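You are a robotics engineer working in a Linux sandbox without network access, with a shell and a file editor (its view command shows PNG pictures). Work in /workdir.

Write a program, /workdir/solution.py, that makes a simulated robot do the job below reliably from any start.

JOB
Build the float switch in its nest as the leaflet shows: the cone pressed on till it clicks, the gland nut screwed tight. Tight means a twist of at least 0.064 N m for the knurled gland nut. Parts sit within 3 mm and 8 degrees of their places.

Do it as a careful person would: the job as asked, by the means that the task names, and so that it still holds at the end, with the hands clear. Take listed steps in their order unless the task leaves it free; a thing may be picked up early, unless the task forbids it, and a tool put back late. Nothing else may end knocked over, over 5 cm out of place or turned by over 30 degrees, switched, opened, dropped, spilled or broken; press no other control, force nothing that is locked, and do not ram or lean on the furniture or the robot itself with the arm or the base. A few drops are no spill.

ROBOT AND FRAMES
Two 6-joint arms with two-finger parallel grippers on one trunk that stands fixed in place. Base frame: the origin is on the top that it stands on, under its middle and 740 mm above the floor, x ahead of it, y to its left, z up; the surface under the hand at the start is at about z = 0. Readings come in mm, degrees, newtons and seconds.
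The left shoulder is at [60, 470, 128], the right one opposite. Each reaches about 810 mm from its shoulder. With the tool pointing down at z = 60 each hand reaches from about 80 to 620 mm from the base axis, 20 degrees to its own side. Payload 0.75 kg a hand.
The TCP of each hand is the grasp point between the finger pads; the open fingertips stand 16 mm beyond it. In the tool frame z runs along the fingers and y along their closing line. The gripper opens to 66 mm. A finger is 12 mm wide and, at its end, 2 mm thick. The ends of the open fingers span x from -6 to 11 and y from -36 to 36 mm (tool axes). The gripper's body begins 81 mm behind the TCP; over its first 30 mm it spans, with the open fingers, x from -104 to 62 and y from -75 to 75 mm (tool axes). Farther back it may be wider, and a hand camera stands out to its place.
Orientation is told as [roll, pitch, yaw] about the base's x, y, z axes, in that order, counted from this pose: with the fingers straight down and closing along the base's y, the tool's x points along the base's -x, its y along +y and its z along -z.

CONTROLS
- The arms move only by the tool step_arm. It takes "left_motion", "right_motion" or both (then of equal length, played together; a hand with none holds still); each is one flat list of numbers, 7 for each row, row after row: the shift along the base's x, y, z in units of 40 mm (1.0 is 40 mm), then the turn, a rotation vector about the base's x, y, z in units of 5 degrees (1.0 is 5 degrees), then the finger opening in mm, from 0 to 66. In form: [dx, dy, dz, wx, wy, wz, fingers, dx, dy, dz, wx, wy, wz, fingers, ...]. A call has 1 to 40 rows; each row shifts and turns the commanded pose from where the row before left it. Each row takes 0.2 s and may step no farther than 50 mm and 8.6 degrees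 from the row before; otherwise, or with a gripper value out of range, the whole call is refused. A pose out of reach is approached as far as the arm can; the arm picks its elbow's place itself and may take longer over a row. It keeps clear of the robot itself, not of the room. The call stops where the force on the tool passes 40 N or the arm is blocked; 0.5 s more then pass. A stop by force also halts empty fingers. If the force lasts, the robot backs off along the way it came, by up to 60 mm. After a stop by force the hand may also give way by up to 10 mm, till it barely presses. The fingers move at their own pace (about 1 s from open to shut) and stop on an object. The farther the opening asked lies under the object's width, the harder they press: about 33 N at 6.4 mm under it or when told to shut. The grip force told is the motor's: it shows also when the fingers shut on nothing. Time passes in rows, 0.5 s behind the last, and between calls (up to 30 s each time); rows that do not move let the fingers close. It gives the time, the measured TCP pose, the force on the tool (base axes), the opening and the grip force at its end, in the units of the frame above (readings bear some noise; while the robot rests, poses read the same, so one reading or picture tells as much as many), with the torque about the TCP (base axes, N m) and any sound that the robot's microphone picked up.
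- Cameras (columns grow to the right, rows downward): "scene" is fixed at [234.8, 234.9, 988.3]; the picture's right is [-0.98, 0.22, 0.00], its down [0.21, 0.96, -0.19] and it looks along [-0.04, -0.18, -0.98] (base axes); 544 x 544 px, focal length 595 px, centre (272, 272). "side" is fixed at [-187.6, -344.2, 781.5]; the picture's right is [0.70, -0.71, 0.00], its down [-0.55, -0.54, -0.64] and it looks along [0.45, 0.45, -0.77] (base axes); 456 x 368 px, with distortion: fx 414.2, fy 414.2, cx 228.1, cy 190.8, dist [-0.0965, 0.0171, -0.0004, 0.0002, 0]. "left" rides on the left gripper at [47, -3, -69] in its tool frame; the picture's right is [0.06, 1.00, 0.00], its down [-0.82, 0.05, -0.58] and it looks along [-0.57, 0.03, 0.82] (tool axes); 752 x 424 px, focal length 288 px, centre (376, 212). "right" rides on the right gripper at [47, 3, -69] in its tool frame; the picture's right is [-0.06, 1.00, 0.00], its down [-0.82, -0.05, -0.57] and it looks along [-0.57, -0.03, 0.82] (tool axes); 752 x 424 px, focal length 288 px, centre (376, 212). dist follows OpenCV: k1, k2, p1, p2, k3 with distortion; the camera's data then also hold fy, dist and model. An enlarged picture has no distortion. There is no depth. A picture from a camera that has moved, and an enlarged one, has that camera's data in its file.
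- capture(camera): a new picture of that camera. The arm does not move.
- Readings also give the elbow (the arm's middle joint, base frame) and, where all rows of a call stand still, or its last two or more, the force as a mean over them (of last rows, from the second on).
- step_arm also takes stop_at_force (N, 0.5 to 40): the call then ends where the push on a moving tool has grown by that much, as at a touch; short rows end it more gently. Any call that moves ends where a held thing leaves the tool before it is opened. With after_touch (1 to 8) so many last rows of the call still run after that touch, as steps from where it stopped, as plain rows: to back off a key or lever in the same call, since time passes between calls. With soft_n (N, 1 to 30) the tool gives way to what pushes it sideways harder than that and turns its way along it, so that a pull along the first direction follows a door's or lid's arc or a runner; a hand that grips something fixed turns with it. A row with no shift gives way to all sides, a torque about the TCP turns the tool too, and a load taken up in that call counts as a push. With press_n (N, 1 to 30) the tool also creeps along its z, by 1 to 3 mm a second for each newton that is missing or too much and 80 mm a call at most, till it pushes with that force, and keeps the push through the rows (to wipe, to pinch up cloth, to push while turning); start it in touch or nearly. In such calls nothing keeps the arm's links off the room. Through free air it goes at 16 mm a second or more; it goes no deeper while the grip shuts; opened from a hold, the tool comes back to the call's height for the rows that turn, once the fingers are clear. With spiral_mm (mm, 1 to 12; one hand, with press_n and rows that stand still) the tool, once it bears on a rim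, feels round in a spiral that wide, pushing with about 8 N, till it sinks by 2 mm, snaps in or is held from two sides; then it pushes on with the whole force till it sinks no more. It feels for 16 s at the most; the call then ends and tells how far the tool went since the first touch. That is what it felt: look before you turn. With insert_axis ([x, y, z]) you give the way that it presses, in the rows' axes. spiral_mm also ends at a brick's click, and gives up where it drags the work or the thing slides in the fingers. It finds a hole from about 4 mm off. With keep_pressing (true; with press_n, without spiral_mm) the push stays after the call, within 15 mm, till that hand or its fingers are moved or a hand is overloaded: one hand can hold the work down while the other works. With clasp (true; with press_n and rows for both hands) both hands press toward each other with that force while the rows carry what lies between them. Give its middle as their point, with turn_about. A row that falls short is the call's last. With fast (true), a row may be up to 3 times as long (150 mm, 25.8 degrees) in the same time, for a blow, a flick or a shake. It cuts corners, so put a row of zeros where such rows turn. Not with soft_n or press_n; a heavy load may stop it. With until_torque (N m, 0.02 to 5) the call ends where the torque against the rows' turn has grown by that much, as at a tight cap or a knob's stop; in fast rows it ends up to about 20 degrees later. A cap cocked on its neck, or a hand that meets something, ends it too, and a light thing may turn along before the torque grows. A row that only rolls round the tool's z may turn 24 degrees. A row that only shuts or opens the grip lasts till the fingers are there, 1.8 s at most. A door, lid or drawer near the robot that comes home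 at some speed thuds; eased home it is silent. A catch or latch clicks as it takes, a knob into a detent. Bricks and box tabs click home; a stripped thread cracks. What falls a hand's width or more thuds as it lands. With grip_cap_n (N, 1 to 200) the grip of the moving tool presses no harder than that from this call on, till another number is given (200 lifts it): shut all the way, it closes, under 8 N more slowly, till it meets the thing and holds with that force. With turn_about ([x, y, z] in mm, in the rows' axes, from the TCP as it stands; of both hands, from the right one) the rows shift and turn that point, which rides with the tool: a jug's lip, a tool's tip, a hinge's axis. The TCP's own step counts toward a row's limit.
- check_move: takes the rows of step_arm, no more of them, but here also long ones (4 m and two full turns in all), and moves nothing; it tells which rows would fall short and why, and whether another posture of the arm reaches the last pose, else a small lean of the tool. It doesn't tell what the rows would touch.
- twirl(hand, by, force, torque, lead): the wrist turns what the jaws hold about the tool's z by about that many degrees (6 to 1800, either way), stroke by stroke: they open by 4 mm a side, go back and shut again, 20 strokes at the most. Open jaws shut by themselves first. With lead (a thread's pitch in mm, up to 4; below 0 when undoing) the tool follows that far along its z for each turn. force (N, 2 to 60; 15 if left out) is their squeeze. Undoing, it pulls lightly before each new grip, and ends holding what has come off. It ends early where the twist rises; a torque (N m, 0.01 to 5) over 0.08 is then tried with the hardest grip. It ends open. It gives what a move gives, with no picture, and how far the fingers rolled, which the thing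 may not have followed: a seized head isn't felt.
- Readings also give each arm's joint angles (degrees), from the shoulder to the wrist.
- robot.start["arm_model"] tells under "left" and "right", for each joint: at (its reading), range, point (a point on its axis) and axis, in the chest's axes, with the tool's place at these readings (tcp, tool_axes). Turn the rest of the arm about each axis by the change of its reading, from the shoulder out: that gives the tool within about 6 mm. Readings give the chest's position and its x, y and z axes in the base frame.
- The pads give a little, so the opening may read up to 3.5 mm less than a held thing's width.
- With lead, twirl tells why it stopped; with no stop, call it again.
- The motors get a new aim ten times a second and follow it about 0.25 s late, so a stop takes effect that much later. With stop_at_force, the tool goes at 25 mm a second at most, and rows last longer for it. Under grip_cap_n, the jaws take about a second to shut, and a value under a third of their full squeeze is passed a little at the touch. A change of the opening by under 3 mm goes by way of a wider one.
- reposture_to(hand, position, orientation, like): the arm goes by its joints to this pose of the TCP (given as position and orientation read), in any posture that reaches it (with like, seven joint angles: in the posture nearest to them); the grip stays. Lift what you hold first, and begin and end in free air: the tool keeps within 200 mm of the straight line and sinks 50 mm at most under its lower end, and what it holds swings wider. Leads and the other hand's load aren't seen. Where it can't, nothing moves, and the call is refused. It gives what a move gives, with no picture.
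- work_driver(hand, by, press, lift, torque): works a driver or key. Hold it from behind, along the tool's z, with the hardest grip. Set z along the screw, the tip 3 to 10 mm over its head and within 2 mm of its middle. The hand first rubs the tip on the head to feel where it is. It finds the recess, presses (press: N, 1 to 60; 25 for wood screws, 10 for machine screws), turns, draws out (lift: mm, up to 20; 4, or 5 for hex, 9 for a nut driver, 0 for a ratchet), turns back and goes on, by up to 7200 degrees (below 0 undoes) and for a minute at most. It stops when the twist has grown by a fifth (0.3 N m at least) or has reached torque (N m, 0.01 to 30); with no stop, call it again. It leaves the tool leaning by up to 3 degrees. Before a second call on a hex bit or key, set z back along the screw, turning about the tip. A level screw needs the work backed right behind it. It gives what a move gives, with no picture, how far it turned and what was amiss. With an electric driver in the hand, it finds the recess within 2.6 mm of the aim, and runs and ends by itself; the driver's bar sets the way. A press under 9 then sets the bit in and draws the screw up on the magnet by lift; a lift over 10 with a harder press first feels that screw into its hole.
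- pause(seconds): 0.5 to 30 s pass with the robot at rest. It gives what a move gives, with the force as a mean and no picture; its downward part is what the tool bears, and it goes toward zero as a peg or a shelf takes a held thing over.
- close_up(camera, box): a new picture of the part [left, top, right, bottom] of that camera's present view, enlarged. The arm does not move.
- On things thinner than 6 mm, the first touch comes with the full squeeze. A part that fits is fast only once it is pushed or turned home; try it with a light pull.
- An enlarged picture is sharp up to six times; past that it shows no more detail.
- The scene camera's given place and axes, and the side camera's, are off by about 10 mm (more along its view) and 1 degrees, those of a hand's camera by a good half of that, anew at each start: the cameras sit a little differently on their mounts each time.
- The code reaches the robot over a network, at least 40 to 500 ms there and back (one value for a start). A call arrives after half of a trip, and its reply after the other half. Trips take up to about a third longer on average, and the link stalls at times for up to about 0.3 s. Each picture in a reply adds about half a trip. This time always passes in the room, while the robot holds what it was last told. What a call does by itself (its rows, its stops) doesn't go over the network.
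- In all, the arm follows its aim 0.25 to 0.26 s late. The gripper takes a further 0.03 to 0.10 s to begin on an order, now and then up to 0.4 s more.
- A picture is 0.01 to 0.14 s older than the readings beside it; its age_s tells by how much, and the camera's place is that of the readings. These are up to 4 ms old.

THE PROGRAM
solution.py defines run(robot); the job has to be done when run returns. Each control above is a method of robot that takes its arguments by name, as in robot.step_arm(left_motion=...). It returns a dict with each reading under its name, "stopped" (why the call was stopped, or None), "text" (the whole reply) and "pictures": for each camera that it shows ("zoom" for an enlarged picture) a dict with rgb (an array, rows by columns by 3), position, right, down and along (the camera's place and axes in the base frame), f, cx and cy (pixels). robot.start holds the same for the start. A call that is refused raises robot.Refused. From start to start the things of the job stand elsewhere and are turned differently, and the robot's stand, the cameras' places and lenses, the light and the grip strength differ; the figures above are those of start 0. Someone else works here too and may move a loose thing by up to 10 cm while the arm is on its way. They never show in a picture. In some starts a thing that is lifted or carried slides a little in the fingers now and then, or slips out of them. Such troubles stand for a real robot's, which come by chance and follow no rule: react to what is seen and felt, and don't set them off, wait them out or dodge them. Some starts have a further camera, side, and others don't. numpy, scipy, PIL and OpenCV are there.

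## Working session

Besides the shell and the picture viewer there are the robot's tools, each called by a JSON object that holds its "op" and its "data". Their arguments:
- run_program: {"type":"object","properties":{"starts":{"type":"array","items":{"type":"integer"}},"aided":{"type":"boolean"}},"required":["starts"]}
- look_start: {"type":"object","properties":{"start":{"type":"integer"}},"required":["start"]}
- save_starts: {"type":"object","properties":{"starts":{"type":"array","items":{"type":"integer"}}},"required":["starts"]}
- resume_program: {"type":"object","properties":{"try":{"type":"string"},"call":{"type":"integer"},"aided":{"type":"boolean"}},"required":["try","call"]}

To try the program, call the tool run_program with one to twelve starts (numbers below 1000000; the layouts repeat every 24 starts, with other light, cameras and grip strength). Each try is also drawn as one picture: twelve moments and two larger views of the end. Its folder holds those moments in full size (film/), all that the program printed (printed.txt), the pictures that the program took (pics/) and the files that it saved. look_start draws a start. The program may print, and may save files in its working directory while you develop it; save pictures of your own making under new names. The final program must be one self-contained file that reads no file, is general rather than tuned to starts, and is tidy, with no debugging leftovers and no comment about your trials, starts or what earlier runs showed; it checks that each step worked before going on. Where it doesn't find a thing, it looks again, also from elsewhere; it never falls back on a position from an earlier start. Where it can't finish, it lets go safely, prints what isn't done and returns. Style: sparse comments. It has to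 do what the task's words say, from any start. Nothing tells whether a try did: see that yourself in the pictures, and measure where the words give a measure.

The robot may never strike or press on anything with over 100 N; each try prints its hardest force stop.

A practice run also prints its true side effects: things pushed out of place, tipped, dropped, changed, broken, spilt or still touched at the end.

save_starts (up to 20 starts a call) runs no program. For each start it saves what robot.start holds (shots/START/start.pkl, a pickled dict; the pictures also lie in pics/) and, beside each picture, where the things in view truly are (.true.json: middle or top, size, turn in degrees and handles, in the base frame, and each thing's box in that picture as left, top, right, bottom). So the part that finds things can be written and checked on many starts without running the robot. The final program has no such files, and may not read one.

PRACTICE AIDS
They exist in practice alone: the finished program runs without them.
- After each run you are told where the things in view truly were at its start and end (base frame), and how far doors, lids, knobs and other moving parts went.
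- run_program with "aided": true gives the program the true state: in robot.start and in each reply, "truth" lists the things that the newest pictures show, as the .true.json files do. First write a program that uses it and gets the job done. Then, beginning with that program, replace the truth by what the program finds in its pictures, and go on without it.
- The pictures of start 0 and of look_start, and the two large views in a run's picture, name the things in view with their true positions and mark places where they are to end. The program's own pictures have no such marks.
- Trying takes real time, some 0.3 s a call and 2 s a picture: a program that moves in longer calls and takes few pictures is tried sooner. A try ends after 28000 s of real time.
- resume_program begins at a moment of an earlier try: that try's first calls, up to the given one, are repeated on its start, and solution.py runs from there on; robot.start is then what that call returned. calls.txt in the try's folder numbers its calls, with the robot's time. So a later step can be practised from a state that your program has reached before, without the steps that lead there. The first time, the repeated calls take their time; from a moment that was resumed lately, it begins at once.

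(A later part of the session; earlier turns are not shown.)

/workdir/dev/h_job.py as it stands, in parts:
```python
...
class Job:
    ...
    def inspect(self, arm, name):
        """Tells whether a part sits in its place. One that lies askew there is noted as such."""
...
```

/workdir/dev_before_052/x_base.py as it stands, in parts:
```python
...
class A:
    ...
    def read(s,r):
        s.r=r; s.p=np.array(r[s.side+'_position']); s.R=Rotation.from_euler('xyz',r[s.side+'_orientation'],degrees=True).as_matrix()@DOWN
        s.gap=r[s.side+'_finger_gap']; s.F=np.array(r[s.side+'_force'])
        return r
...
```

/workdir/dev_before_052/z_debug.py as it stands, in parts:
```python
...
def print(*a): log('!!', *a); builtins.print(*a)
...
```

```bash
cd /workdir; cat dev/g_bench.py; cat dev/n13.py dev/n12.py
```

```text
# ---------------------------------------------------------------- the bench: looking at it and moving over it

def cube(middle, half):
    return middle + half * np.array([(x, y, z) for x in (-1, 1) for y in (-1, 1) for z in (-1, 1)], float)


class Bench:
    PARKINGS = (0, 35, -35, 60)

    def __init__(self, robot):
        self.robot = robot
        self.arms = {side: Arm(robot, side) for side in ("left", "right")}
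        self.pictures = robot.start["pictures"]
        self.calibration = Calibration(self.arms.values(), self.pictures)
        self.loose, self.built, self.doubted = {}, {}, []
        self.fixed = [(0, 0, 50, 45), (0, 0, 45, 60), (0, 0, 35, 100)]
        for arm in self.arms.values():
            x, y, _ = arm.linkage.shoulder
            self.fixed += [(x, y, 108, 25), (x, y, 80, 170), (x - 120, y, 85, 85)]
        self.overview = self.pictures["scene"]
        self.gains = {eye: View(picture).gain for eye, picture in self.pictures.items()}
        self.backdrops = {side: [self.pictures[side]["rgb"]] for side in self.arms}
        self.leaflet = None

    # -- what stands where

    def place(self, name):
        if name in self.built:
            return self.calibration.place("nest") @ self.built[name]
        return self.calibration.place(self.loose.get(name, name))

    def missing(self, name):
        return kind(name) not in map(kind, {*self.loose, *self.built, *(a.held for a in self.arms.values() if a.held)})

    def forget(self, name):
        """Gives up a loose thing's place. The search passes that spot over, till nothing else is left."""
        if name in self.loose:
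            self.doubted.append((name, self.place(name).p))
            del self.loose[name]

    def posts(self, without=()):
        posts = []
        for name in {*self.loose, *self.built} - {*without}:
            x, y, z = self.place(name).p
            sizes = [(74, 10), (37, 20)] if name == "nest" else [SIZES[name]]
            posts += [(x, y, radius, z + height) for radius, height in sizes]
        return posts

    def hand_balls(self, arm, gap=None, load=None):
        balls = hand_balls(arm.opening if gap is None else gap)
        name, hold = load or (arm.held, arm.hold)
        if name:
            part = PARTS[name]
            size = min(part.radius, part.height / 2 + 2, 15)
            ring = [(part.radius - size) * np.array([math.cos(a), math.sin(a)]) for a in np.arange(8) * math.pi / 4]
            centres = hold([(*xy, z) for xy in ring for z in (size - 2, part.height / 2)])
            balls = np.vstack([balls, np.column_stack([centres, np.full(len(centres), size)])])
        return balls

    def arm_balls(self, arm):
        return arm.linkage.balls(arm.stance[None], self.hand_balls(arm))[0][0]

    def other(self, arm):
        return self.arms["left" if arm.side == "right" else "right"]

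    def room(self, arm, gap=None, load=None, without=(), alone=False):
        other = np.zeros((0, 4)) if alone else self.arm_balls(self.other(arm))
        return Room(arm.linkage, self.hand_balls(arm, gap, load), self.fixed, self.posts(without), self.leaflet, other)

    # -- moving

    def travel(self, arm, goal, without=(), comfort=50):
        room = self.room(arm, without=without)
        start, end = arm.stance, arm.linkage.stance(goal)
        corners, clear = room.route(start, end, comfort)
        if clear < min(4, room.clearance([start, end]).min() - 3):
            raise Failed(f"there is no clear way for the {arm.side} arm")
        if not arm.glide(arm.path(corners, goal)):
            raise Failed(f"the {arm.side} arm was stopped on its way")

    def park(self, arm, inward=0):
        """Folds an arm up beside the bench, out of the cameras' and the other arm's way."""
        bearing = -math.copysign(DEG, arm.linkage.shoulder[1]) * inward
        stances = np.array([(bearing + b * DEG, radius, z, roll * DEG, 0) for b in (0, -15, 15, -30, 30)
                            for radius, z in ((250, 280), (250, 340)) for roll in (0, -90, 90)])
        merit = np.minimum(self.room(arm, alone=True).clearance(stances), 70) - 0.5 * np.arange(len(stances))
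        goal = arm.linkage.pose(stances[np.argmax(merit)])
        if norm(goal.p - arm.pose.p) > 30:
            self.travel(arm, goal, comfort=70)

    # -- looking

    def view_of(self, eye, picture):
        view = View(picture, self.calibration.camera(eye), self.gains[eye])
        self.gains[eye] = view.gain
        return view

    def view(self, eye, around=None):
        """A new picture; enlarged round some points, if they are given."""
        if around is not None:
            whole = self.view_of(eye, self.pictures[eye])
            uv = np.clip(whole.project(around), 0, whole.size)
            share = max(*np.ptp(uv, axis=0) / whole.size, 0.2 if eye == "scene" else 0.36)
        if around is None or share > 0.85:
            reply = self.robot.capture(camera=eye)
            picture = self.pictures[eye] = reply["pictures"][eye]
        else:
            half = whole.size * share / 2
            middle = np.clip((uv.min(0) + uv.max(0)) / 2, half, whole.size - half)
            reply = self.robot.close_up(camera=eye, box=[int(v) for v in (*middle - half, *middle + half)])
            picture = reply["pictures"]["zoom"]
        if eye in self.arms:
            self.arms[eye].read_pose(View.told_camera(picture) @ self.calibration.told[eye].inv())
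        return self.view_of(eye, picture)

    def hiders(self, eye, name, near):
        """The known things that may stand between a camera and the named thing."""
        things = [(SHAPES[n], self.place(n)) for n in {*self.loose, *self.built, "mast"} - {name, "rest"}
                  if norm(self.place(n).p - near) < 130]
        if eye in self.arms:
            arm = self.arms[eye]
            things.append((fingers(arm.gap), arm.pose))
            if arm.held and arm.held != name:
                things.append((SHAPES[arm.held], arm.pose @ arm.hold))
        return things

    def blind(self, eye, view):
        """Marks where a picture shows the robot, the leaflet or the room beyond the bench."""
        mask = np.ones(view.image.shape[:2], np.uint8)
        mat = cv2.findNonZero(cv2.erode(np.uint8(likeness("mat", view.image) > 0.5), np.ones((5, 5), np.uint8)))
        if mat is not None:
            cv2.fillConvexPoly(mask, cv2.convexHull(mat), 0)
        foot, axis, radius = POLE
        balls = [(*foot + axis * t, radius) for t in range(-60, 600, 12)]
        balls += [(x, y, z, 0.9 * r) for x, y, r, h in self.fixed for z in (h / 4, h * 0.6)]
        balls += [ball for arm in self.arms.values() if arm.side != eye for ball in self.arm_balls(arm) + [0, 0, 0, 12]]
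        for *centre, radius in balls:
            if view.camera.inv()(centre)[2] > radius:
                cv2.circle(mask, [int(v) for v in view.project(centre)], int(radius * view.scale(centre)), 1, -1)
        corners = [self.leaflet(leaflet_face(np.linspace(-214, 214, 12), np.linspace(-8, 310, 12)))]
        corners.append(self.leaflet(LEAFLET.corners))
        outlines = [np.vstack(corners)]
        if eye in self.arms:
            outlines += [self.arms[eye].pose(solid.corners) for solid in fingers(self.arms[eye].gap)]
        for points in outlines:
            points = points[view.camera.inv()(points)[:, 2] > 5]
            if len(points) > 2:
                cv2.fillConvexPoly(mask, cv2.convexHull(view.project(points).astype(np.int32)), 1)
        return mask

    def identify(self, eye, view, name, guess, doubt, least=0.15):
        """Fits a thing near a guess; gives nothing unless it shows clearly."""
        hiders, reach = self.hiders(eye, name, guess.p), min(2.5 * doubt[:2].max() + 6, 70)
        spread = np.r_[2 + doubt[2] / 2, 2 + doubt[2] / 2, doubt[2:] + [0.3, 0.003, 0.003, 0]]
        yaws, fits = [0], []
        if name in ("nest", "carrier", "rest", *FALLS):
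            spread[5] = max(spread[5], 0.03) if doubt[5] < 0.2 else 0.15
            count = 1 if doubt[5] < 0.2 else 16 // (FALLS[name].ways if name in FALLS else 2)
            yaws = (np.arange(count) - count // 2) * math.pi / 8
        for yaw in yaws:
            pose, score = locate(view, SHAPES[name], guess.moved(np.r_[np.zeros(5), yaw]), reach, hiders)
            if score > 0.25:
                found = fit(view, SHAPES[name], pose, spread, hiders, 80)
                fits += [found] * (found.support * score > least and found.count >= 20)
        return max(fits, key=lambda f: f.support, default=None)

    def enter(self, eye, name, camera, found, anew):
        if anew:
            self.loose[name] = name if name == "nest" else (name, len(self.calibration.sightings))
        self.calibration.note(eye, self.loose[name], camera, found)

    def sight(self, eye, name, margin):
        """Looks at a loose thing where it is thought to be, learns from that, and gives its pose as seen."""
        if name in self.built:
            nest = self.sight(eye, "nest", 3)
            return nest and upright(nest.p, nest.yaw) @ self.built[name]
        guess, doubt = self.place(name), self.calibration.doubt(eye, self.loose[name])
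        radius, height = SIZES[name]
        view = self.view(eye, cube(guess.p + UP * height / 2, margin + 2 * doubt[:3] + [radius, radius, height / 2]))
        least = {"nest": 0.25, "nut": 0.11, "ball": 0.11}.get(name, 0.15)
        turned = margin * DEG if name in FALLS else 0
        found = self.identify(eye, view, name, guess, doubt + [margin / 3, margin / 3, 0, 0, 0, turned], least)
        if found:
            moved = name != "nest" and norm((found.pose.p - guess.p)[:2] / doubt[:2]) > 5
            moved |= name in FALLS and abs(wrap(found.pose.yaw - guess.yaw)) > 0.3
            self.enter(eye, name, view.camera, found, moved)
            return self.calibration.camera(eye) @ view.camera.inv() @ found.pose

    def sight_fingers(self, arm):
        """Finds a camera's place by the open fingers. Of all its pictures so far, each pixel's greenest is taken."""
        eye = arm.side
        self.view(eye)
        self.backdrops[eye].append(self.pictures[eye]["rgb"])
        stack = np.array(self.backdrops[eye], np.float32)
        greenest = np.argmax([cv2.blur(rgb @ np.float32([-1, 2, -1]), (3, 3)) for rgb in stack], 0)
        rgb = np.take_along_axis(stack, greenest[None, :, :, None], 0)[0]
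        view = View({**self.pictures[eye], "rgb": rgb}, self.calibration.told[eye], self.gains[eye])
        beside = np.linspace((-2.5, arm.gap / 2 - 2, 15), (-11.3, arm.gap / 2 + 0.4, -9), 12) * [[[1, 1, 1]], [[1, -1, 1]]]

        def merit(found):
            return found.support * (1 - 0.7 * likeness("black", view.sample(view.project(found.pose(beside)))).mean(1).max())

        guesses = [Pose((x, y, z)) for x in (-8, 0, 8) for y in (-8, 0, 8) for z in (-12, -4, 4, 12)]
        found = max((fit(view, fingers(arm.gap), guess, [3, 3, 3, 0.012, 0.012, 0.012], tries=30) for guess in guesses),
                    key=merit)
        if merit(found) > 0.5:
            self.calibration.note(eye, "fingers", view.camera, found)
        return merit(found) > 0.5

    def sight_mast(self):
        doubt = self.calibration.doubt("scene", "mast")
        view = self.view("scene", cube(UP * 20, 70 + 1.5 * doubt[0]))
        top = [([Lathe("black", [(0, 46), (44, 46), (36, 100), (0, 100)])], Pose())]
        guesses = [Pose((x, y, 0)) for x in np.arange(-2, 3) * doubt[0] for y in np.arange(-2, 3) * doubt[1]]
        found = max((fit(view, SHAPES["mast"], guess, [8, 8, 3, 0.01, 0.01, 0.01], [(s, guess) for s, _ in top])
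                     for guess in guesses), key=lambda f: f.support)
        if found.support > 0.35:
            self.calibration.note("scene", "mast", view.camera, found)

    def sight_leaflet(self):
        self.leaflet, score = find_leaflet(self.view_of("scene", self.overview))
        if score < 0.3:
            self.leaflet = Pose((0, 0, -1000))

    def sight_nest_floor(self, eye):
        """The ball shows bright on the nest's dark floor, if it lies there."""
        nest = self.place("nest")
        view = self.view(eye, cube(nest.p + UP * 15, 40))
        grid = np.stack(np.meshgrid(*[np.arange(-48, 49) / 2] * 2, [21.5]), -1)[:, :, 0]
        light = view.sample(view.project(nest(grid)))[..., 1]
        radius = np.hypot(grid[..., 0], grid[..., 1])
        bright = ramp(light / np.median(light[radius < 24]), 1.3, 1.8) * (radius < 24)
        disc = (radius[33:-33, 33:-33] < 7.5).astype(float)
        score = cv2.filter2D(bright.astype(float), -1, disc / disc.sum()) * (radius < 16)
        if score.max() > 0.3:
            self.built["ball"] = Pose(grid[score > 0.93 * score.max()].mean(0) * [1, 1, 0] + UP * 8)

    def examine(self, eye, name, spot):
        """Tells, by an enlarged picture, what stands at a spot: its name, the camera and the fit."""
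        close = self.view(eye, cube(spot + UP * BLOBS[name][1], 1.2 * BLOBS[name][3] + 20))
        doubt = np.array([3, 3, 3, 0.01, 0.01, 1.0]) * ([1] * 6 if eye == "scene" else [2.5, 2.5, 2, 3, 3, 1])
        fits = [(self.identify(eye, close, n, Pose(spot), doubt), n) for n in (name, *LOOKALIKES.get(name, ()))]
        if not any(found and found.support > 0.62 for found, _ in fits):
            fits += [(self.identify(eye, close, n, Pose(spot), doubt + [6, 0, 0, 0, 0, 0], 0.3), n)
                     for n in FALLS if kind(n) == name]
        found, seen = max(fits, key=lambda f: f[0].support if f[0] else 0)
        if found and not any(n == seen and norm((p - found.pose.p)[:2]) < 15 for n, p in self.doubted):
            return seen, close.camera, found

    def search(self, eye):
        """Looks for the missing things in one wide picture, and takes for each the spot that bears it out best."""
        view = self.view(eye)
        if eye == "scene":
            self.overview = self.pictures[eye]
        blind = self.blind(eye, view)
        for name in BLOBS:
            if name == "ball" and self.missing(name) and "nest" in self.loose and not self.built:
                self.sight_nest_floor(eye)
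            if not self.missing(name):
                continue
            taken = np.array(self.posts()).reshape(-1, 4) * [1, 1, 0.7, 1]
            view.camera = self.calibration.camera(eye)
            finds, looks = [], 0
            for spot, _ in blobs(view, *BLOBS[name], blind):
                if (np.hypot(*(taken[:, :2] - spot[:2]).T) < taken[:, 2]).any():
                    continue
                finds += filter(None, [self.examine(eye, name, spot)])
                taken, looks = np.vstack([taken, [*spot[:2], 12, 0]]), looks + 1
                if looks == 4 or any(kind(seen) == name and found.support > 0.45 for seen, _, found in finds):
                    break
            for seen, camera, found in sorted(finds, key=lambda find: -find[2].support):
                if self.missing(seen):
                    self.enter(eye, seen, camera, found, True)

    def lookouts(self):
        """Names cameras to search with: the one above, with the arms out of its way, then the hands' over the bench."""
        for inward in self.PARKINGS:
            for arm in sorted(self.arms.values(), key=lambda a: self.room(a).clearance(a.stance)[0]):
                self.park(arm, inward)
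            yield "scene"
        for arm in self.arms.values():
            self.park(self.other(arm))
            for bearing, radius in ((25, 330), (55, 250), (55, 420), (85, 400), (85, 250), (115, 380)):
                bearing = -math.copysign(bearing * DEG, arm.linkage.shoulder[1])
                stances = np.array([(bearing, radius, z, roll * DEG, 0) for z in (230, 300) for roll in (0, -60, 60)])
                clear = self.room(arm).clearance(stances)
                if clear.max() > 40:
                    self.travel(arm, arm.linkage.pose(stances[np.argmax(clear > 40)]), comfort=70)
                    yield arm.side

    def survey(self, names):
        for eye in self.lookouts():
            self.search(eye)
            if not any(map(self.missing, names)):
                return
        if self.doubted:
            self.doubted = []
            self.survey(names)

    def free_spots(self, radius):
        """Places where the mat lies bare, those near the nest first."""
        view = self.view_of("scene", self.overview)
        spots = np.stack(np.meshgrid(np.arange(-100, 450, 25), np.arange(-400, 401, 25), [0.0]), -1).reshape(-1, 3)
        uv = view.project(spots[:, None] + radius * np.array([(x, y, 0) for x in (-1, 0, 1) for y in (-1, 0, 1)]))
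        bare = ((likeness("mat", view.sample(uv)) > 0.5) & view.within(uv)).all(1)
        apart = post_distance(np.column_stack([spots, spots[:, 2]]), self.posts() + self.fixed) > radius + 10
        return sorted(spots[bare & apart], key=lambda spot: norm(spot - self.place("nest").p))
# practice only: from a state with dropped parts, get each of them upright and into the hand
def run(robot):
    job, _calls[0], _n[0] = pickle.load(open(RESUME, 'rb')); r = _Robot(robot); job.bench.robot = r
    for arm in job.bench.arms.values(): arm.robot = r
    try:
        for name in NAMES:
            def step(): job.pick(name, False); job.set_down(job.arm)
            try: job.attempt(step)
            except Failed as e: print('gave up', name, e)
    except Exception: log(traceback.format_exc()); builtins.print(traceback.format_exc()[-600:])
    finally: _flush()
NAMES = ('cone', 'carrier')
# practice only: drop parts on purpose, then (if GO_ON) do the job
GO_ON = False
def run(robot):
    r = _Robot(robot)
    try:
        job = Job(r); b = job.bench
        for _ in range(2): job.attempt(job.steps.pop(0)[1])
        rng = np.random.default_rng(int(abs(b.place('cup').p[0]) * 10))
        for name in ('cone', 'cup', 'carrier', 'nut'):
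            job.attempt(partial(job.pick, name, False)); arm = job.arm
            best = None
            for spot in b.free_spots(70):
                st = arm.linkage.stance(Pose(spot + UP * 150, DOWN))
                if norm(spot - b.place('nest').p) < 150 or not 250 < st[1] < 430: continue
                for roll in (0, 1, -1):
                    st[3], st[4] = roll, rng.choice([-1, 1]) * rng.uniform(25, 45) * DEG
                    if b.room(arm).clearance(st)[0] > 50: best = st.copy(); break
                if best is not None: break
            if best is None: job.set_down(arm); continue
            best[2] = rng.uniform(80, 140) + PARTS[name].tips
            b.travel(arm, arm.linkage.pose(best))
            arm.held = None
            arm.set_fingers(66); r.pause(seconds=2)
            b.fixed.append((*arm.pose.p[:2], 45, 60))
        del b.fixed[9:]
        for arm in b.arms.values(): b.park(arm)
        t = r.capture(camera='scene').get('truth')
        if t: builtins.print([(x['name'].split()[-1], round(x['centre'][2], 1), round(x.get('tilt', 0))) for x in t if x['name'].split()[-1] in ('cone', 'cup', 'carrier', 'nut')])
        _save(job)
        if GO_ON: job.run()
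    except Exception: log(traceback.format_exc()); builtins.print(traceback.format_exc()[-600:])
    finally: _flush()
```

```bash
cd /workdir; cat > /tmp/e.py <<'EOF'
exec(open('/workdir/dev/ed.py').read())
f='h_job.py'
import inspect
print(inspect.getsource(sub) if False else open('/workdir/dev/ed.py').read())
EOF
python3 /tmp/e.py; cat dev/d_room.py | sed -n 1,166p
```

```text
def sub(p,a,b):
    p='/workdir/dev/'+p; s=open(p).read(); assert s.count(a)==1,(p,a,s.count(a)); open(p,'w').write(s.replace(a,b))
def cut(p,a,b,new):
    p='/workdir/dev/'+p; s=open(p).read(); i=s.index(a); j=s.index(b,i) if b else len(s); open(p,'w').write(s[:i]+new+s[j:])

# ---------------------------------------------------------------- the arms' geometry and the room around them

class Linkage:
    """An arm's geometry. Its joints: bearing, rise, elbow, and the wrist's roll, pitch and roll.

    A stance is a tool pose with a level closing line: bearing and radius from the shoulder, height, roll and lean.
    """
    AXES = np.array([(0, 0, 1), (0, -1, 0), (0, 1, 0), (1, 0, 0), (0, 1, 0), (1, 0, 0)], float)
    FLANGE = np.array([(0, 0, 1), (0, 1, 0), (-1, 0, 0)], float)
    LINKS = np.array([(130, 26, 0, 32), (170, 34, 0, 32), (210, 42, 0, 32), (250, 48, 0, 34), (290, 45, 0, 42),
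                      (306, 0, 0, 44), (306, 0, 50, 42), (306, 0, 100, 30), (306, 0, 140, 30), (306, 0, 180, 32),
                      (306, 0, 220, 36), (306, 0, 260, 38)], float)

    def __init__(self, model, chest):
        points = np.array(model["point"]) + chest
        self.shoulder = points[1]
        self.upper, self.fore = norm(points[3] - points[1]), norm(points[5] - points[3])
        self.hand = norm(model["tcp"] + chest - points[5])

    def chain(self, q):
        """The tool's pose, and each joint's axis and place."""
        R, p, axes, places = np.eye(3), self.shoulder, [], []
        for angle, axis, length in zip(q, self.AXES, (0, self.upper, self.fore, 0, 0, self.hand)):
            axes.append(R @ axis)
            places.append(p)
            R = R @ turn(axis * angle)
            p = p + R[:, 0] * length
        return Pose(p, R @ self.FLANGE), np.array(axes), np.array(places)

    def bends(self, radius, height):
        """Rise and elbow angle that put the wrist at this radius and height from the shoulder."""
        u, f, d = self.upper, self.fore, np.hypot(radius, height)
        rise = np.arctan2(height, radius) + np.arccos(np.clip((u * u + d * d - f * f) / (2 * u * d), -1, 1))
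        return rise, np.arccos(np.clip((d * d - u * u - f * f) / (2 * u * f), -1, 1))

    def joints(self, pose):
        x, y, z = pose.p - self.hand * pose.R[:, 2] - self.shoulder
        bearing = math.atan2(y, x)
        rise, elbow = self.bends(math.hypot(x, y), z)
        M = turn((0, rise - elbow, 0)) @ turn(-UP * bearing) @ pose.R @ self.FLANGE.T
        return np.array([bearing, rise, elbow, math.atan2(M[1, 0], -M[2, 0]), math.acos(np.clip(M[0, 0], -1, 1)),
                         math.atan2(M[0, 1], M[0, 2])])

    def stance(self, pose):
        x, y, _ = pose.p - self.shoulder
        bearing, yaw = math.atan2(y, x), math.atan2(-pose.R[0, 1], pose.R[1, 1])
        return np.array([bearing, math.hypot(x, y), pose.p[2], wrap(yaw - bearing), math.asin(pose.R[2, 0])])

    def tools(self, stances):
        bearing, radius, z, roll, lean = stances.T
        c, s, cl, sl = np.cos(bearing + roll), np.sin(bearing + roll), np.cos(lean), np.sin(lean)
        p = np.column_stack([radius * np.cos(bearing), radius * np.sin(bearing), z]) + [*self.shoulder[:2], 0]
        return p, np.array([[-c * cl, -s, -c * sl], [-s * cl, c, -s * sl], [sl, 0 * c, -cl]]).transpose(2, 0, 1)

    def pose(self, stance):
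        return Pose(*(v[0] for v in self.tools(stance[None])))

    def balls(self, stances, hand):
        """Spheres (x, y, z, radius) that cover the arm in each stance, and how far (roughly mm) it is within reach."""
        p, R = self.tools(stances)
        wrist = p - self.hand * R[:, :, 2] - self.shoulder
        radius, outward = np.hypot(*wrist[:, :2].T), unit(wrist * [1, 1, 0])
        rise, elbow = self.bends(radius, wrist[:, 2])
        along, back, fore = (np.cos(a)[:, None] * outward + np.outer(np.sin(a), UP)
                             for a in (rise, rise + math.pi / 2, rise - elbow))
        links = self.LINKS[:, :3] @ np.stack([along, back, fore], 1) + self.shoulder
        centres = np.concatenate([links, p[:, None] + hand[:, :3] @ R.transpose(0, 2, 1)], 1)
        radii = np.tile(np.r_[self.LINKS[:, 3], hand[:, 3]], (len(p), 1))
        pitch = np.arccos(np.clip((fore * R[:, :, 2]).sum(1), -1, 1))
        leeway = [self.upper + self.fore - 3 - np.linalg.norm(wrist, axis=1), radius - 100,
                  300 * (122 * DEG - pitch), 300 * (pitch - 20 * DEG), 300 * (168 * DEG - abs(stances[:, 3])),
                  300 * (165 * DEG - abs(stances[:, 0]))]
        return np.dstack([centres, radii]).astype(np.float32), np.min(leeway, 0)


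def hand_balls(gap):
    body = [(0, 0, -100, 24), (47, 0, -72, 18), (40, 0, -100, 20), (-45, 0, -105, 24), (-85, 0, -108, 26),
            (-115, 0, -115, 30), (0, 0, -140, 42), (0, 0, -195, 48)]
    for side in (-1, 1):
        body += [(0, 30 * side, -100, 24), (0, 60 * side, -100, 22)]
        body += [(x, side * (gap / 2 + y), z, r) for x, y, z, r in
                 ((2.5, 1, 12, 4.5), (2, 3, 3, 7), (1, 7, -10, 11), (-1, 12, -28, 16), (-5, 14, -55, 22))]
    return np.array(body, float)


def leaflet_face(across, up):
    """Points on the leaflet's printed face, counted from the middle of its bottom edge."""
    across, up = (v.ravel() for v in np.meshgrid(across, up))
    return np.column_stack([across, 0.5 * up - 96.5, np.maximum(0.866 * up, 0)])


LEAFLET = Block("white", np.vstack([leaflet_face([-210, 210], [0, 306]), [(-210, 100, 0), (210, 100, 0)],
                                    [(-210, 62, 265), (210, 62, 265)]]))
POLE = np.array([-4.0, 0, 110]), unit(np.array([-0.335, 0, 1])), 17.0


def post_distance(balls, posts):
    """From each sphere to the nearest of some upright cylinders (x, y, radius, height)."""
    if not len(posts):
        return np.full(balls.shape[:-1], np.inf)
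    x, y, radius, height = np.array(posts, np.float32).T
    aside = np.hypot(balls[..., :1] - x, balls[..., 1:2] - y) - radius
    above = balls[..., 2:3] - height
    distance = np.hypot(np.maximum(aside, 0), np.maximum(above, 0)) + np.minimum(np.maximum(aside, above), 0)
    return distance.min(-1) - balls[..., 3]


class Room:
    """What one arm must keep clear of: fixed posts, loose things as posts, the leaflet, the pole and the other arm."""

    def __init__(self, linkage, hand, fixed, loose, leaflet, other):
        self.linkage, self.hand = linkage, hand
        self.fixed, self.loose, self.leaflet, self.other = fixed, loose, leaflet, other

    def clearance(self, stances):
        """The least distance to anything in each stance. Distances to the small loose things count double."""
        balls, leeway = self.linkage.balls(np.atleast_2d(stances), self.hand)
        centres, radii = balls[..., :3], balls[..., 3]
        foot, axis, radius = POLE
        local = self.leaflet.inv()(centres)
        hand = balls[:, -len(self.hand):]
        distances = [post_distance(hand, self.fixed), 2 * post_distance(hand, self.loose),
                     np.linalg.norm(np.cross(centres - foot, axis), axis=-1) - radius - radii,
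                     (local @ LEAFLET.planes[:, :3].T + LEAFLET.planes[:, 3]).max(-1) - radii]
        if len(self.other):
            squares = ((centres ** 2).sum(-1)[..., None] + (self.other[:, :3] ** 2).sum(-1)
                       - 2 * centres @ self.other[:, :3].T)
            distances.append((np.sqrt(np.abs(squares)) - self.other[:, 3]).min(-1) - radii)
        return np.minimum(np.hstack(distances).min(1), 2 * leeway)

    def route(self, start, goal, comfort):
        """Corner stances from start to goal that keep their distance, and the least clearance on the way."""
        scale = np.array([400, 1, 1, 100, 400.0])
        share = ((np.arange(10) + 0.5) / 10)[:, None]
        random = np.random.default_rng(0)

        def judge(vias):
            corners = np.concatenate([np.tile(start, (len(vias), 1, 1)), vias, np.tile(goal, (len(vias), 1, 1))], 1)
            legs = np.diff(corners, axis=1)
            stances = corners[:, :-1, None] + share * legs[:, :, None]
            clear = self.clearance(stances.reshape(-1, 5)).reshape(stances.shape[:3])
            lack = np.maximum(1 - clear / comfort, 0)
            cost = (1 + 10 * lack ** 2).mean(2) * np.linalg.norm(legs * scale, axis=2)
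            return cost.sum(1) + 100 * np.maximum(ends - clear.min((1, 2)), 0), clear.min((1, 2))

        ends = min(0.6 * comfort, *self.clearance([start, goal]))
        best = start + np.array([[1 / 3], [2 / 3]]) * (goal - start)
        cost, clear = judge(best[None])
        if clear[0] >= comfort:
            return [start, goal], clear[0]
        high = np.array([start, goal])
        high[:, 2] = max(start[2], goal[2])
        for attempt in range(3):
            for spread in (140, 140, 90, 60, 40, 25, 15):
                vias = random.normal(size=(60, 2, 5)) * (random.random((60, 2, 5)) < 0.5) * spread / scale
                vias[:30] += best
                vias[30:] += high if spread > 100 else best
                vias[0], vias[30] = best, high
                vias[..., 2] = np.maximum(vias[..., 2], min(start[2], goal[2]))
                cost, clear = judge(vias)
                best = vias[np.argmin(cost)]
            if clear[np.argmin(cost)] > min(ends - 3, 10):
                break
        return [start, *best, goal], clear[np.argmin(cost)]
```

```bash
cd /workdir; cat dev/e_arm.py dev/build.py
```

```text
# ---------------------------------------------------------------- moving an arm

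class Arm:
    """Drives one arm in true poses: its joints' zero offsets, their play and their softness are made up for."""
    STIFFNESS = np.array([43, 265, 227, 10, 37, 10.4])

    def __init__(self, robot, side):
        self.robot, self.side = robot, side
        self.linkage = Linkage(robot.start["arm_model"][side], np.array(robot.start["chest position"]))
        self.offsets, self.slack, self.strain = np.zeros((3, 6))
        self.opening, self.level = 66.0, 0.0
        self.held, self.hold, self.heard = None, None, False
        self.read(robot.start)
        self.command = Pose(self.told.p, DOWN if norm(unturn(self.told.R @ DOWN)) < 3 * DEG else self.told.R)

    def read_pose(self, told):
        self.told, self.q = told, self.linkage.joints(told)

    def read(self, reply):
        R = Rotation.from_euler("xyz", reply[self.side + "_orientation"], degrees=True).as_matrix() @ DOWN
        self.read_pose(Pose(reply[self.side + "_position"], R))
        self.gap, self.force = reply[self.side + "_finger_gap"], np.array(reply[self.side + "_force"])
        self.twist, self.squeeze = reply[self.side + "_moment"][2], reply[self.side + "_gripper_force"]
        return reply

    @property
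    def pose(self):
        return self.linkage.chain(self.q + self.offsets)[0]

    @property
    def stance(self):
        return self.linkage.stance(self.pose)

    @property
    def lag(self):
        return wrap(self.linkage.joints(self.command) - self.q)

    def play(self, q):
        radius = self.linkage.upper * math.cos(q[1]) + self.linkage.fore * math.cos(q[1] - q[2])
        return np.array([0.11, radius / 440, np.interp(radius, (440, 560), (0.33, 0.1)), 0.1, 0.15, 0.1]) * DEG

    def rows_to(self, orders):
        """The rows that lead the joints' commands through orders, each with the command that it leaves."""
        rows, last = [], self.command
        for order in orders:
            aim = self.linkage.chain(order)[0]
            step = last.to(aim)
            rolls = norm(step[:3]) < 0.3 and norm(np.cross(step[3:], aim.R[:, 2])) < 0.1 * DEG
            count = math.ceil(max(norm(step[:3]) / 48, norm(step[3:]) / (22 if rolls else 8.4) / DEG, 1e-6))
            rows += [[*step[:3] / 40 / count, *step[3:] / (5 * DEG) / count, self.opening]] * count
            last = aim
        return rows

    def send(self, rows, **options):
        for k in range(0, len(rows), 40):
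            sag = self.lag - self.slack - self.strain
            motion = [float(v) for row in rows[k:k + 40] for v in row]
            reply = self.read(self.robot.step_arm(**{self.side + "_motion": motion}, **options))
            self.heard |= "snap" in reply["text"] or "click" in reply["text"]
            line = [self.command]
            for row in rows[k:k + 40]:
                step = np.array(row[:6]) * np.repeat([40, 5 * DEG], 3)
                line += [line[-1].moved(step * (n + 1) / 8) for n in range(8)] if reply["stopped"] else [line[-1].moved(step)]
            if not reply["stopped"]:
                self.command = line[-1]
                continue
            # A stop leaves the command where the tool is, or on the rows' line as far along as the tool got.
            nearest = min(line, key=lambda pose: norm(pose.to(self.told) * np.repeat([1, 100], 3)))
            self.command = nearest if "row's line" in reply["text"] else self.told
            self.slack, self.strain = self.lag - sag, np.zeros(6)
            return False
        return True

    def still(self, count):
        return [[0] * 6 + [self.opening]] * count

    def steer(self, goals, **options):
        """Moves the joints through goals, given as their readings."""
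        orders, q, sag = [], self.q, self.lag - self.slack
        for goal in goals:
            goal = q + wrap(goal - q)
            self.slack = np.where(np.abs(goal - q) > 0.02 * DEG, np.sign(goal - q) * self.play(goal), self.slack)
            orders.append(goal + sag + self.slack)
            q = goal
        return self.send(self.rows_to(orders) + self.still(1), **options)

    def glide(self, poses, **options):
        return self.steer([self.linkage.joints(pose) - self.offsets for pose in poses], **options)

    def straight(self, goal, pace=10.0, **options):
        """Moves in a line, by pace mm a row at most."""
        start = self.pose
        step = start.to(goal)
        count = math.ceil(max(norm(step[:3]) / pace, norm(step[3:]) / (6 * DEG), 1e-6))
        return self.glide([start.moved(step * (k + 1) / count) for k in range(count)], **options)

    def jacobian(self):
        tool, axes, places = self.linkage.chain(self.q + self.offsets)
        return np.hstack([np.cross(axes, tool.p - places), axes]).T

    def nudge(self, shift, pace=10.0, joints=(0, 1, 2)):
        """Shifts the tool a little while the wrist, which moves in jerks, keeps still."""
        change, rows = np.zeros(6), slice(len(joints))
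        change[list(joints)] = np.linalg.solve(self.jacobian()[rows][:, joints], shift[rows])
        count = math.ceil(norm(shift) / pace + 1e-6)
        return self.steer([self.q + change * (k + 1) / count for k in range(count)])

    def path(self, corners, goal):
        """Poses a row apart along corner stances, slow at each corner, from the present pose to goal."""
        stances = []
        for a, b in zip(corners, corners[1:]):
            d = np.abs(b - a)
            twist = math.hypot(b[0] + b[3] - a[0] - a[3], 2 * d[4])
            span = max(math.hypot(d[0] * max(a[1], b[1]), *d[1:3]) / 34, twist / (7.5 * DEG))
            count = math.ceil(span + 2.5)
            speeds = np.minimum(np.minimum(np.arange(count), np.arange(count)[::-1]) + 0.7, 3)
            stances += list(a + np.outer(np.cumsum(speeds) / speeds.sum(), b - a))
        first, final = self.linkage.pose(corners[0]).to(self.pose), self.linkage.pose(corners[-1]).to(goal)
        shares = (np.arange(len(stances)) + 1) / len(stances)
        return [self.linkage.pose(s).moved((1 - t) * first + t * final) for s, t in zip(stances, shares)]

    def settle(self, goal, tolerance, at=(0, 0, 0), slop=1.5):
        """Closes in on goal with the point at (in the tool's frame). It may end too low by slop."""
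        gain, before = 1.0, np.zeros(3)
        for attempt in range(9):
            miss, twist = goal(at) - self.pose(at), norm(self.pose.to(goal)[3:])
            level = -1.0 < miss[2] < slop
            if miss @ before < -0.5 * (before @ before):
                gain = max(0.7 * gain, 0.4)
            if norm(miss) * gain > 6 or twist > (1.0 + 0.2 * attempt) * DEG:
                free = self.straight(goal)
            elif norm(miss[:2]) > tolerance or not level:
                free = self.nudge(gain * miss, joints=(0, 2) if level else (0, 1, 2))
            else:
                return
            if not free:
                raise Failed(f"the {self.side} hand has met something")
            before = miss
        if norm(goal(at) - self.pose(at)) > 5:
            raise Failed(f"the {self.side} hand doesn't get to its place")

    def lower(self, spot, at):
        """Eases the point at (in the tool's frame) down to a spot, as far as it goes."""
        for _ in range(4):
            self.nudge(spot - self.pose(at), 1.5)
            miss = spot - self.pose(at)
            if norm(miss[:2]) < 1.0 and miss[2] > -0.8:
                return

    def bear(self, force):
        """Sets the downward push (N) of a tool that rests on something, and takes the twist off its wrist."""
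        J, play = self.jacobian(), self.play(self.q)
        strain, slack = J[2] * -force / 1000 / self.STIFFNESS, np.clip(self.slack, -play, play)
        slack[1:3] = (np.sign(strain) * play)[1:3]
        sunk = self.level - self.pose.p[2] if self.strain.any() else 0
        change = strain + slack - self.strain - self.slack - np.linalg.solve(J, np.eye(6)[2] * sunk)
        change[5] = -self.lag[5]
        self.strain, self.slack, self.level = strain, slack, self.pose.p[2]
        return self.shift(change, math.ceil(norm(J[:3] @ change) / 5 + 1e-6))

    def roll(self, angle, pace=21 * DEG, **options):
        return self.shift(np.eye(6)[5] * angle, math.ceil(abs(angle) / pace), **options)

    def shift(self, change, count, **options):
        """Changes the joints' commands in count rows."""
        order = self.q + self.lag
        return self.send(self.rows_to([order + change * (k + 1) / count for k in range(count)]) + self.still(1), **options)

    def set_fingers(self, opening):
        self.opening = opening
        self.send(self.still(2))
import glob,sys
extra=[a for a in sys.argv[1:] if a.endswith('.py')]
parts=sorted(glob.glob('/workdir/dev/[a-h]_*.py'))+['/workdir/dev/'+a for a in extra]
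text='\n\n\n'.join(open(p).read().strip('\n') for p in parts)+'\n'
rest=[a for a in sys.argv[1:] if not a.endswith('.py')]
if rest: text=text.replace('RESUME = None', f"RESUME = '/workdir/runs/{rest[0]}/state_{rest[1]}.pkl'")
open('/workdir/solution.py','w').write(text)
```

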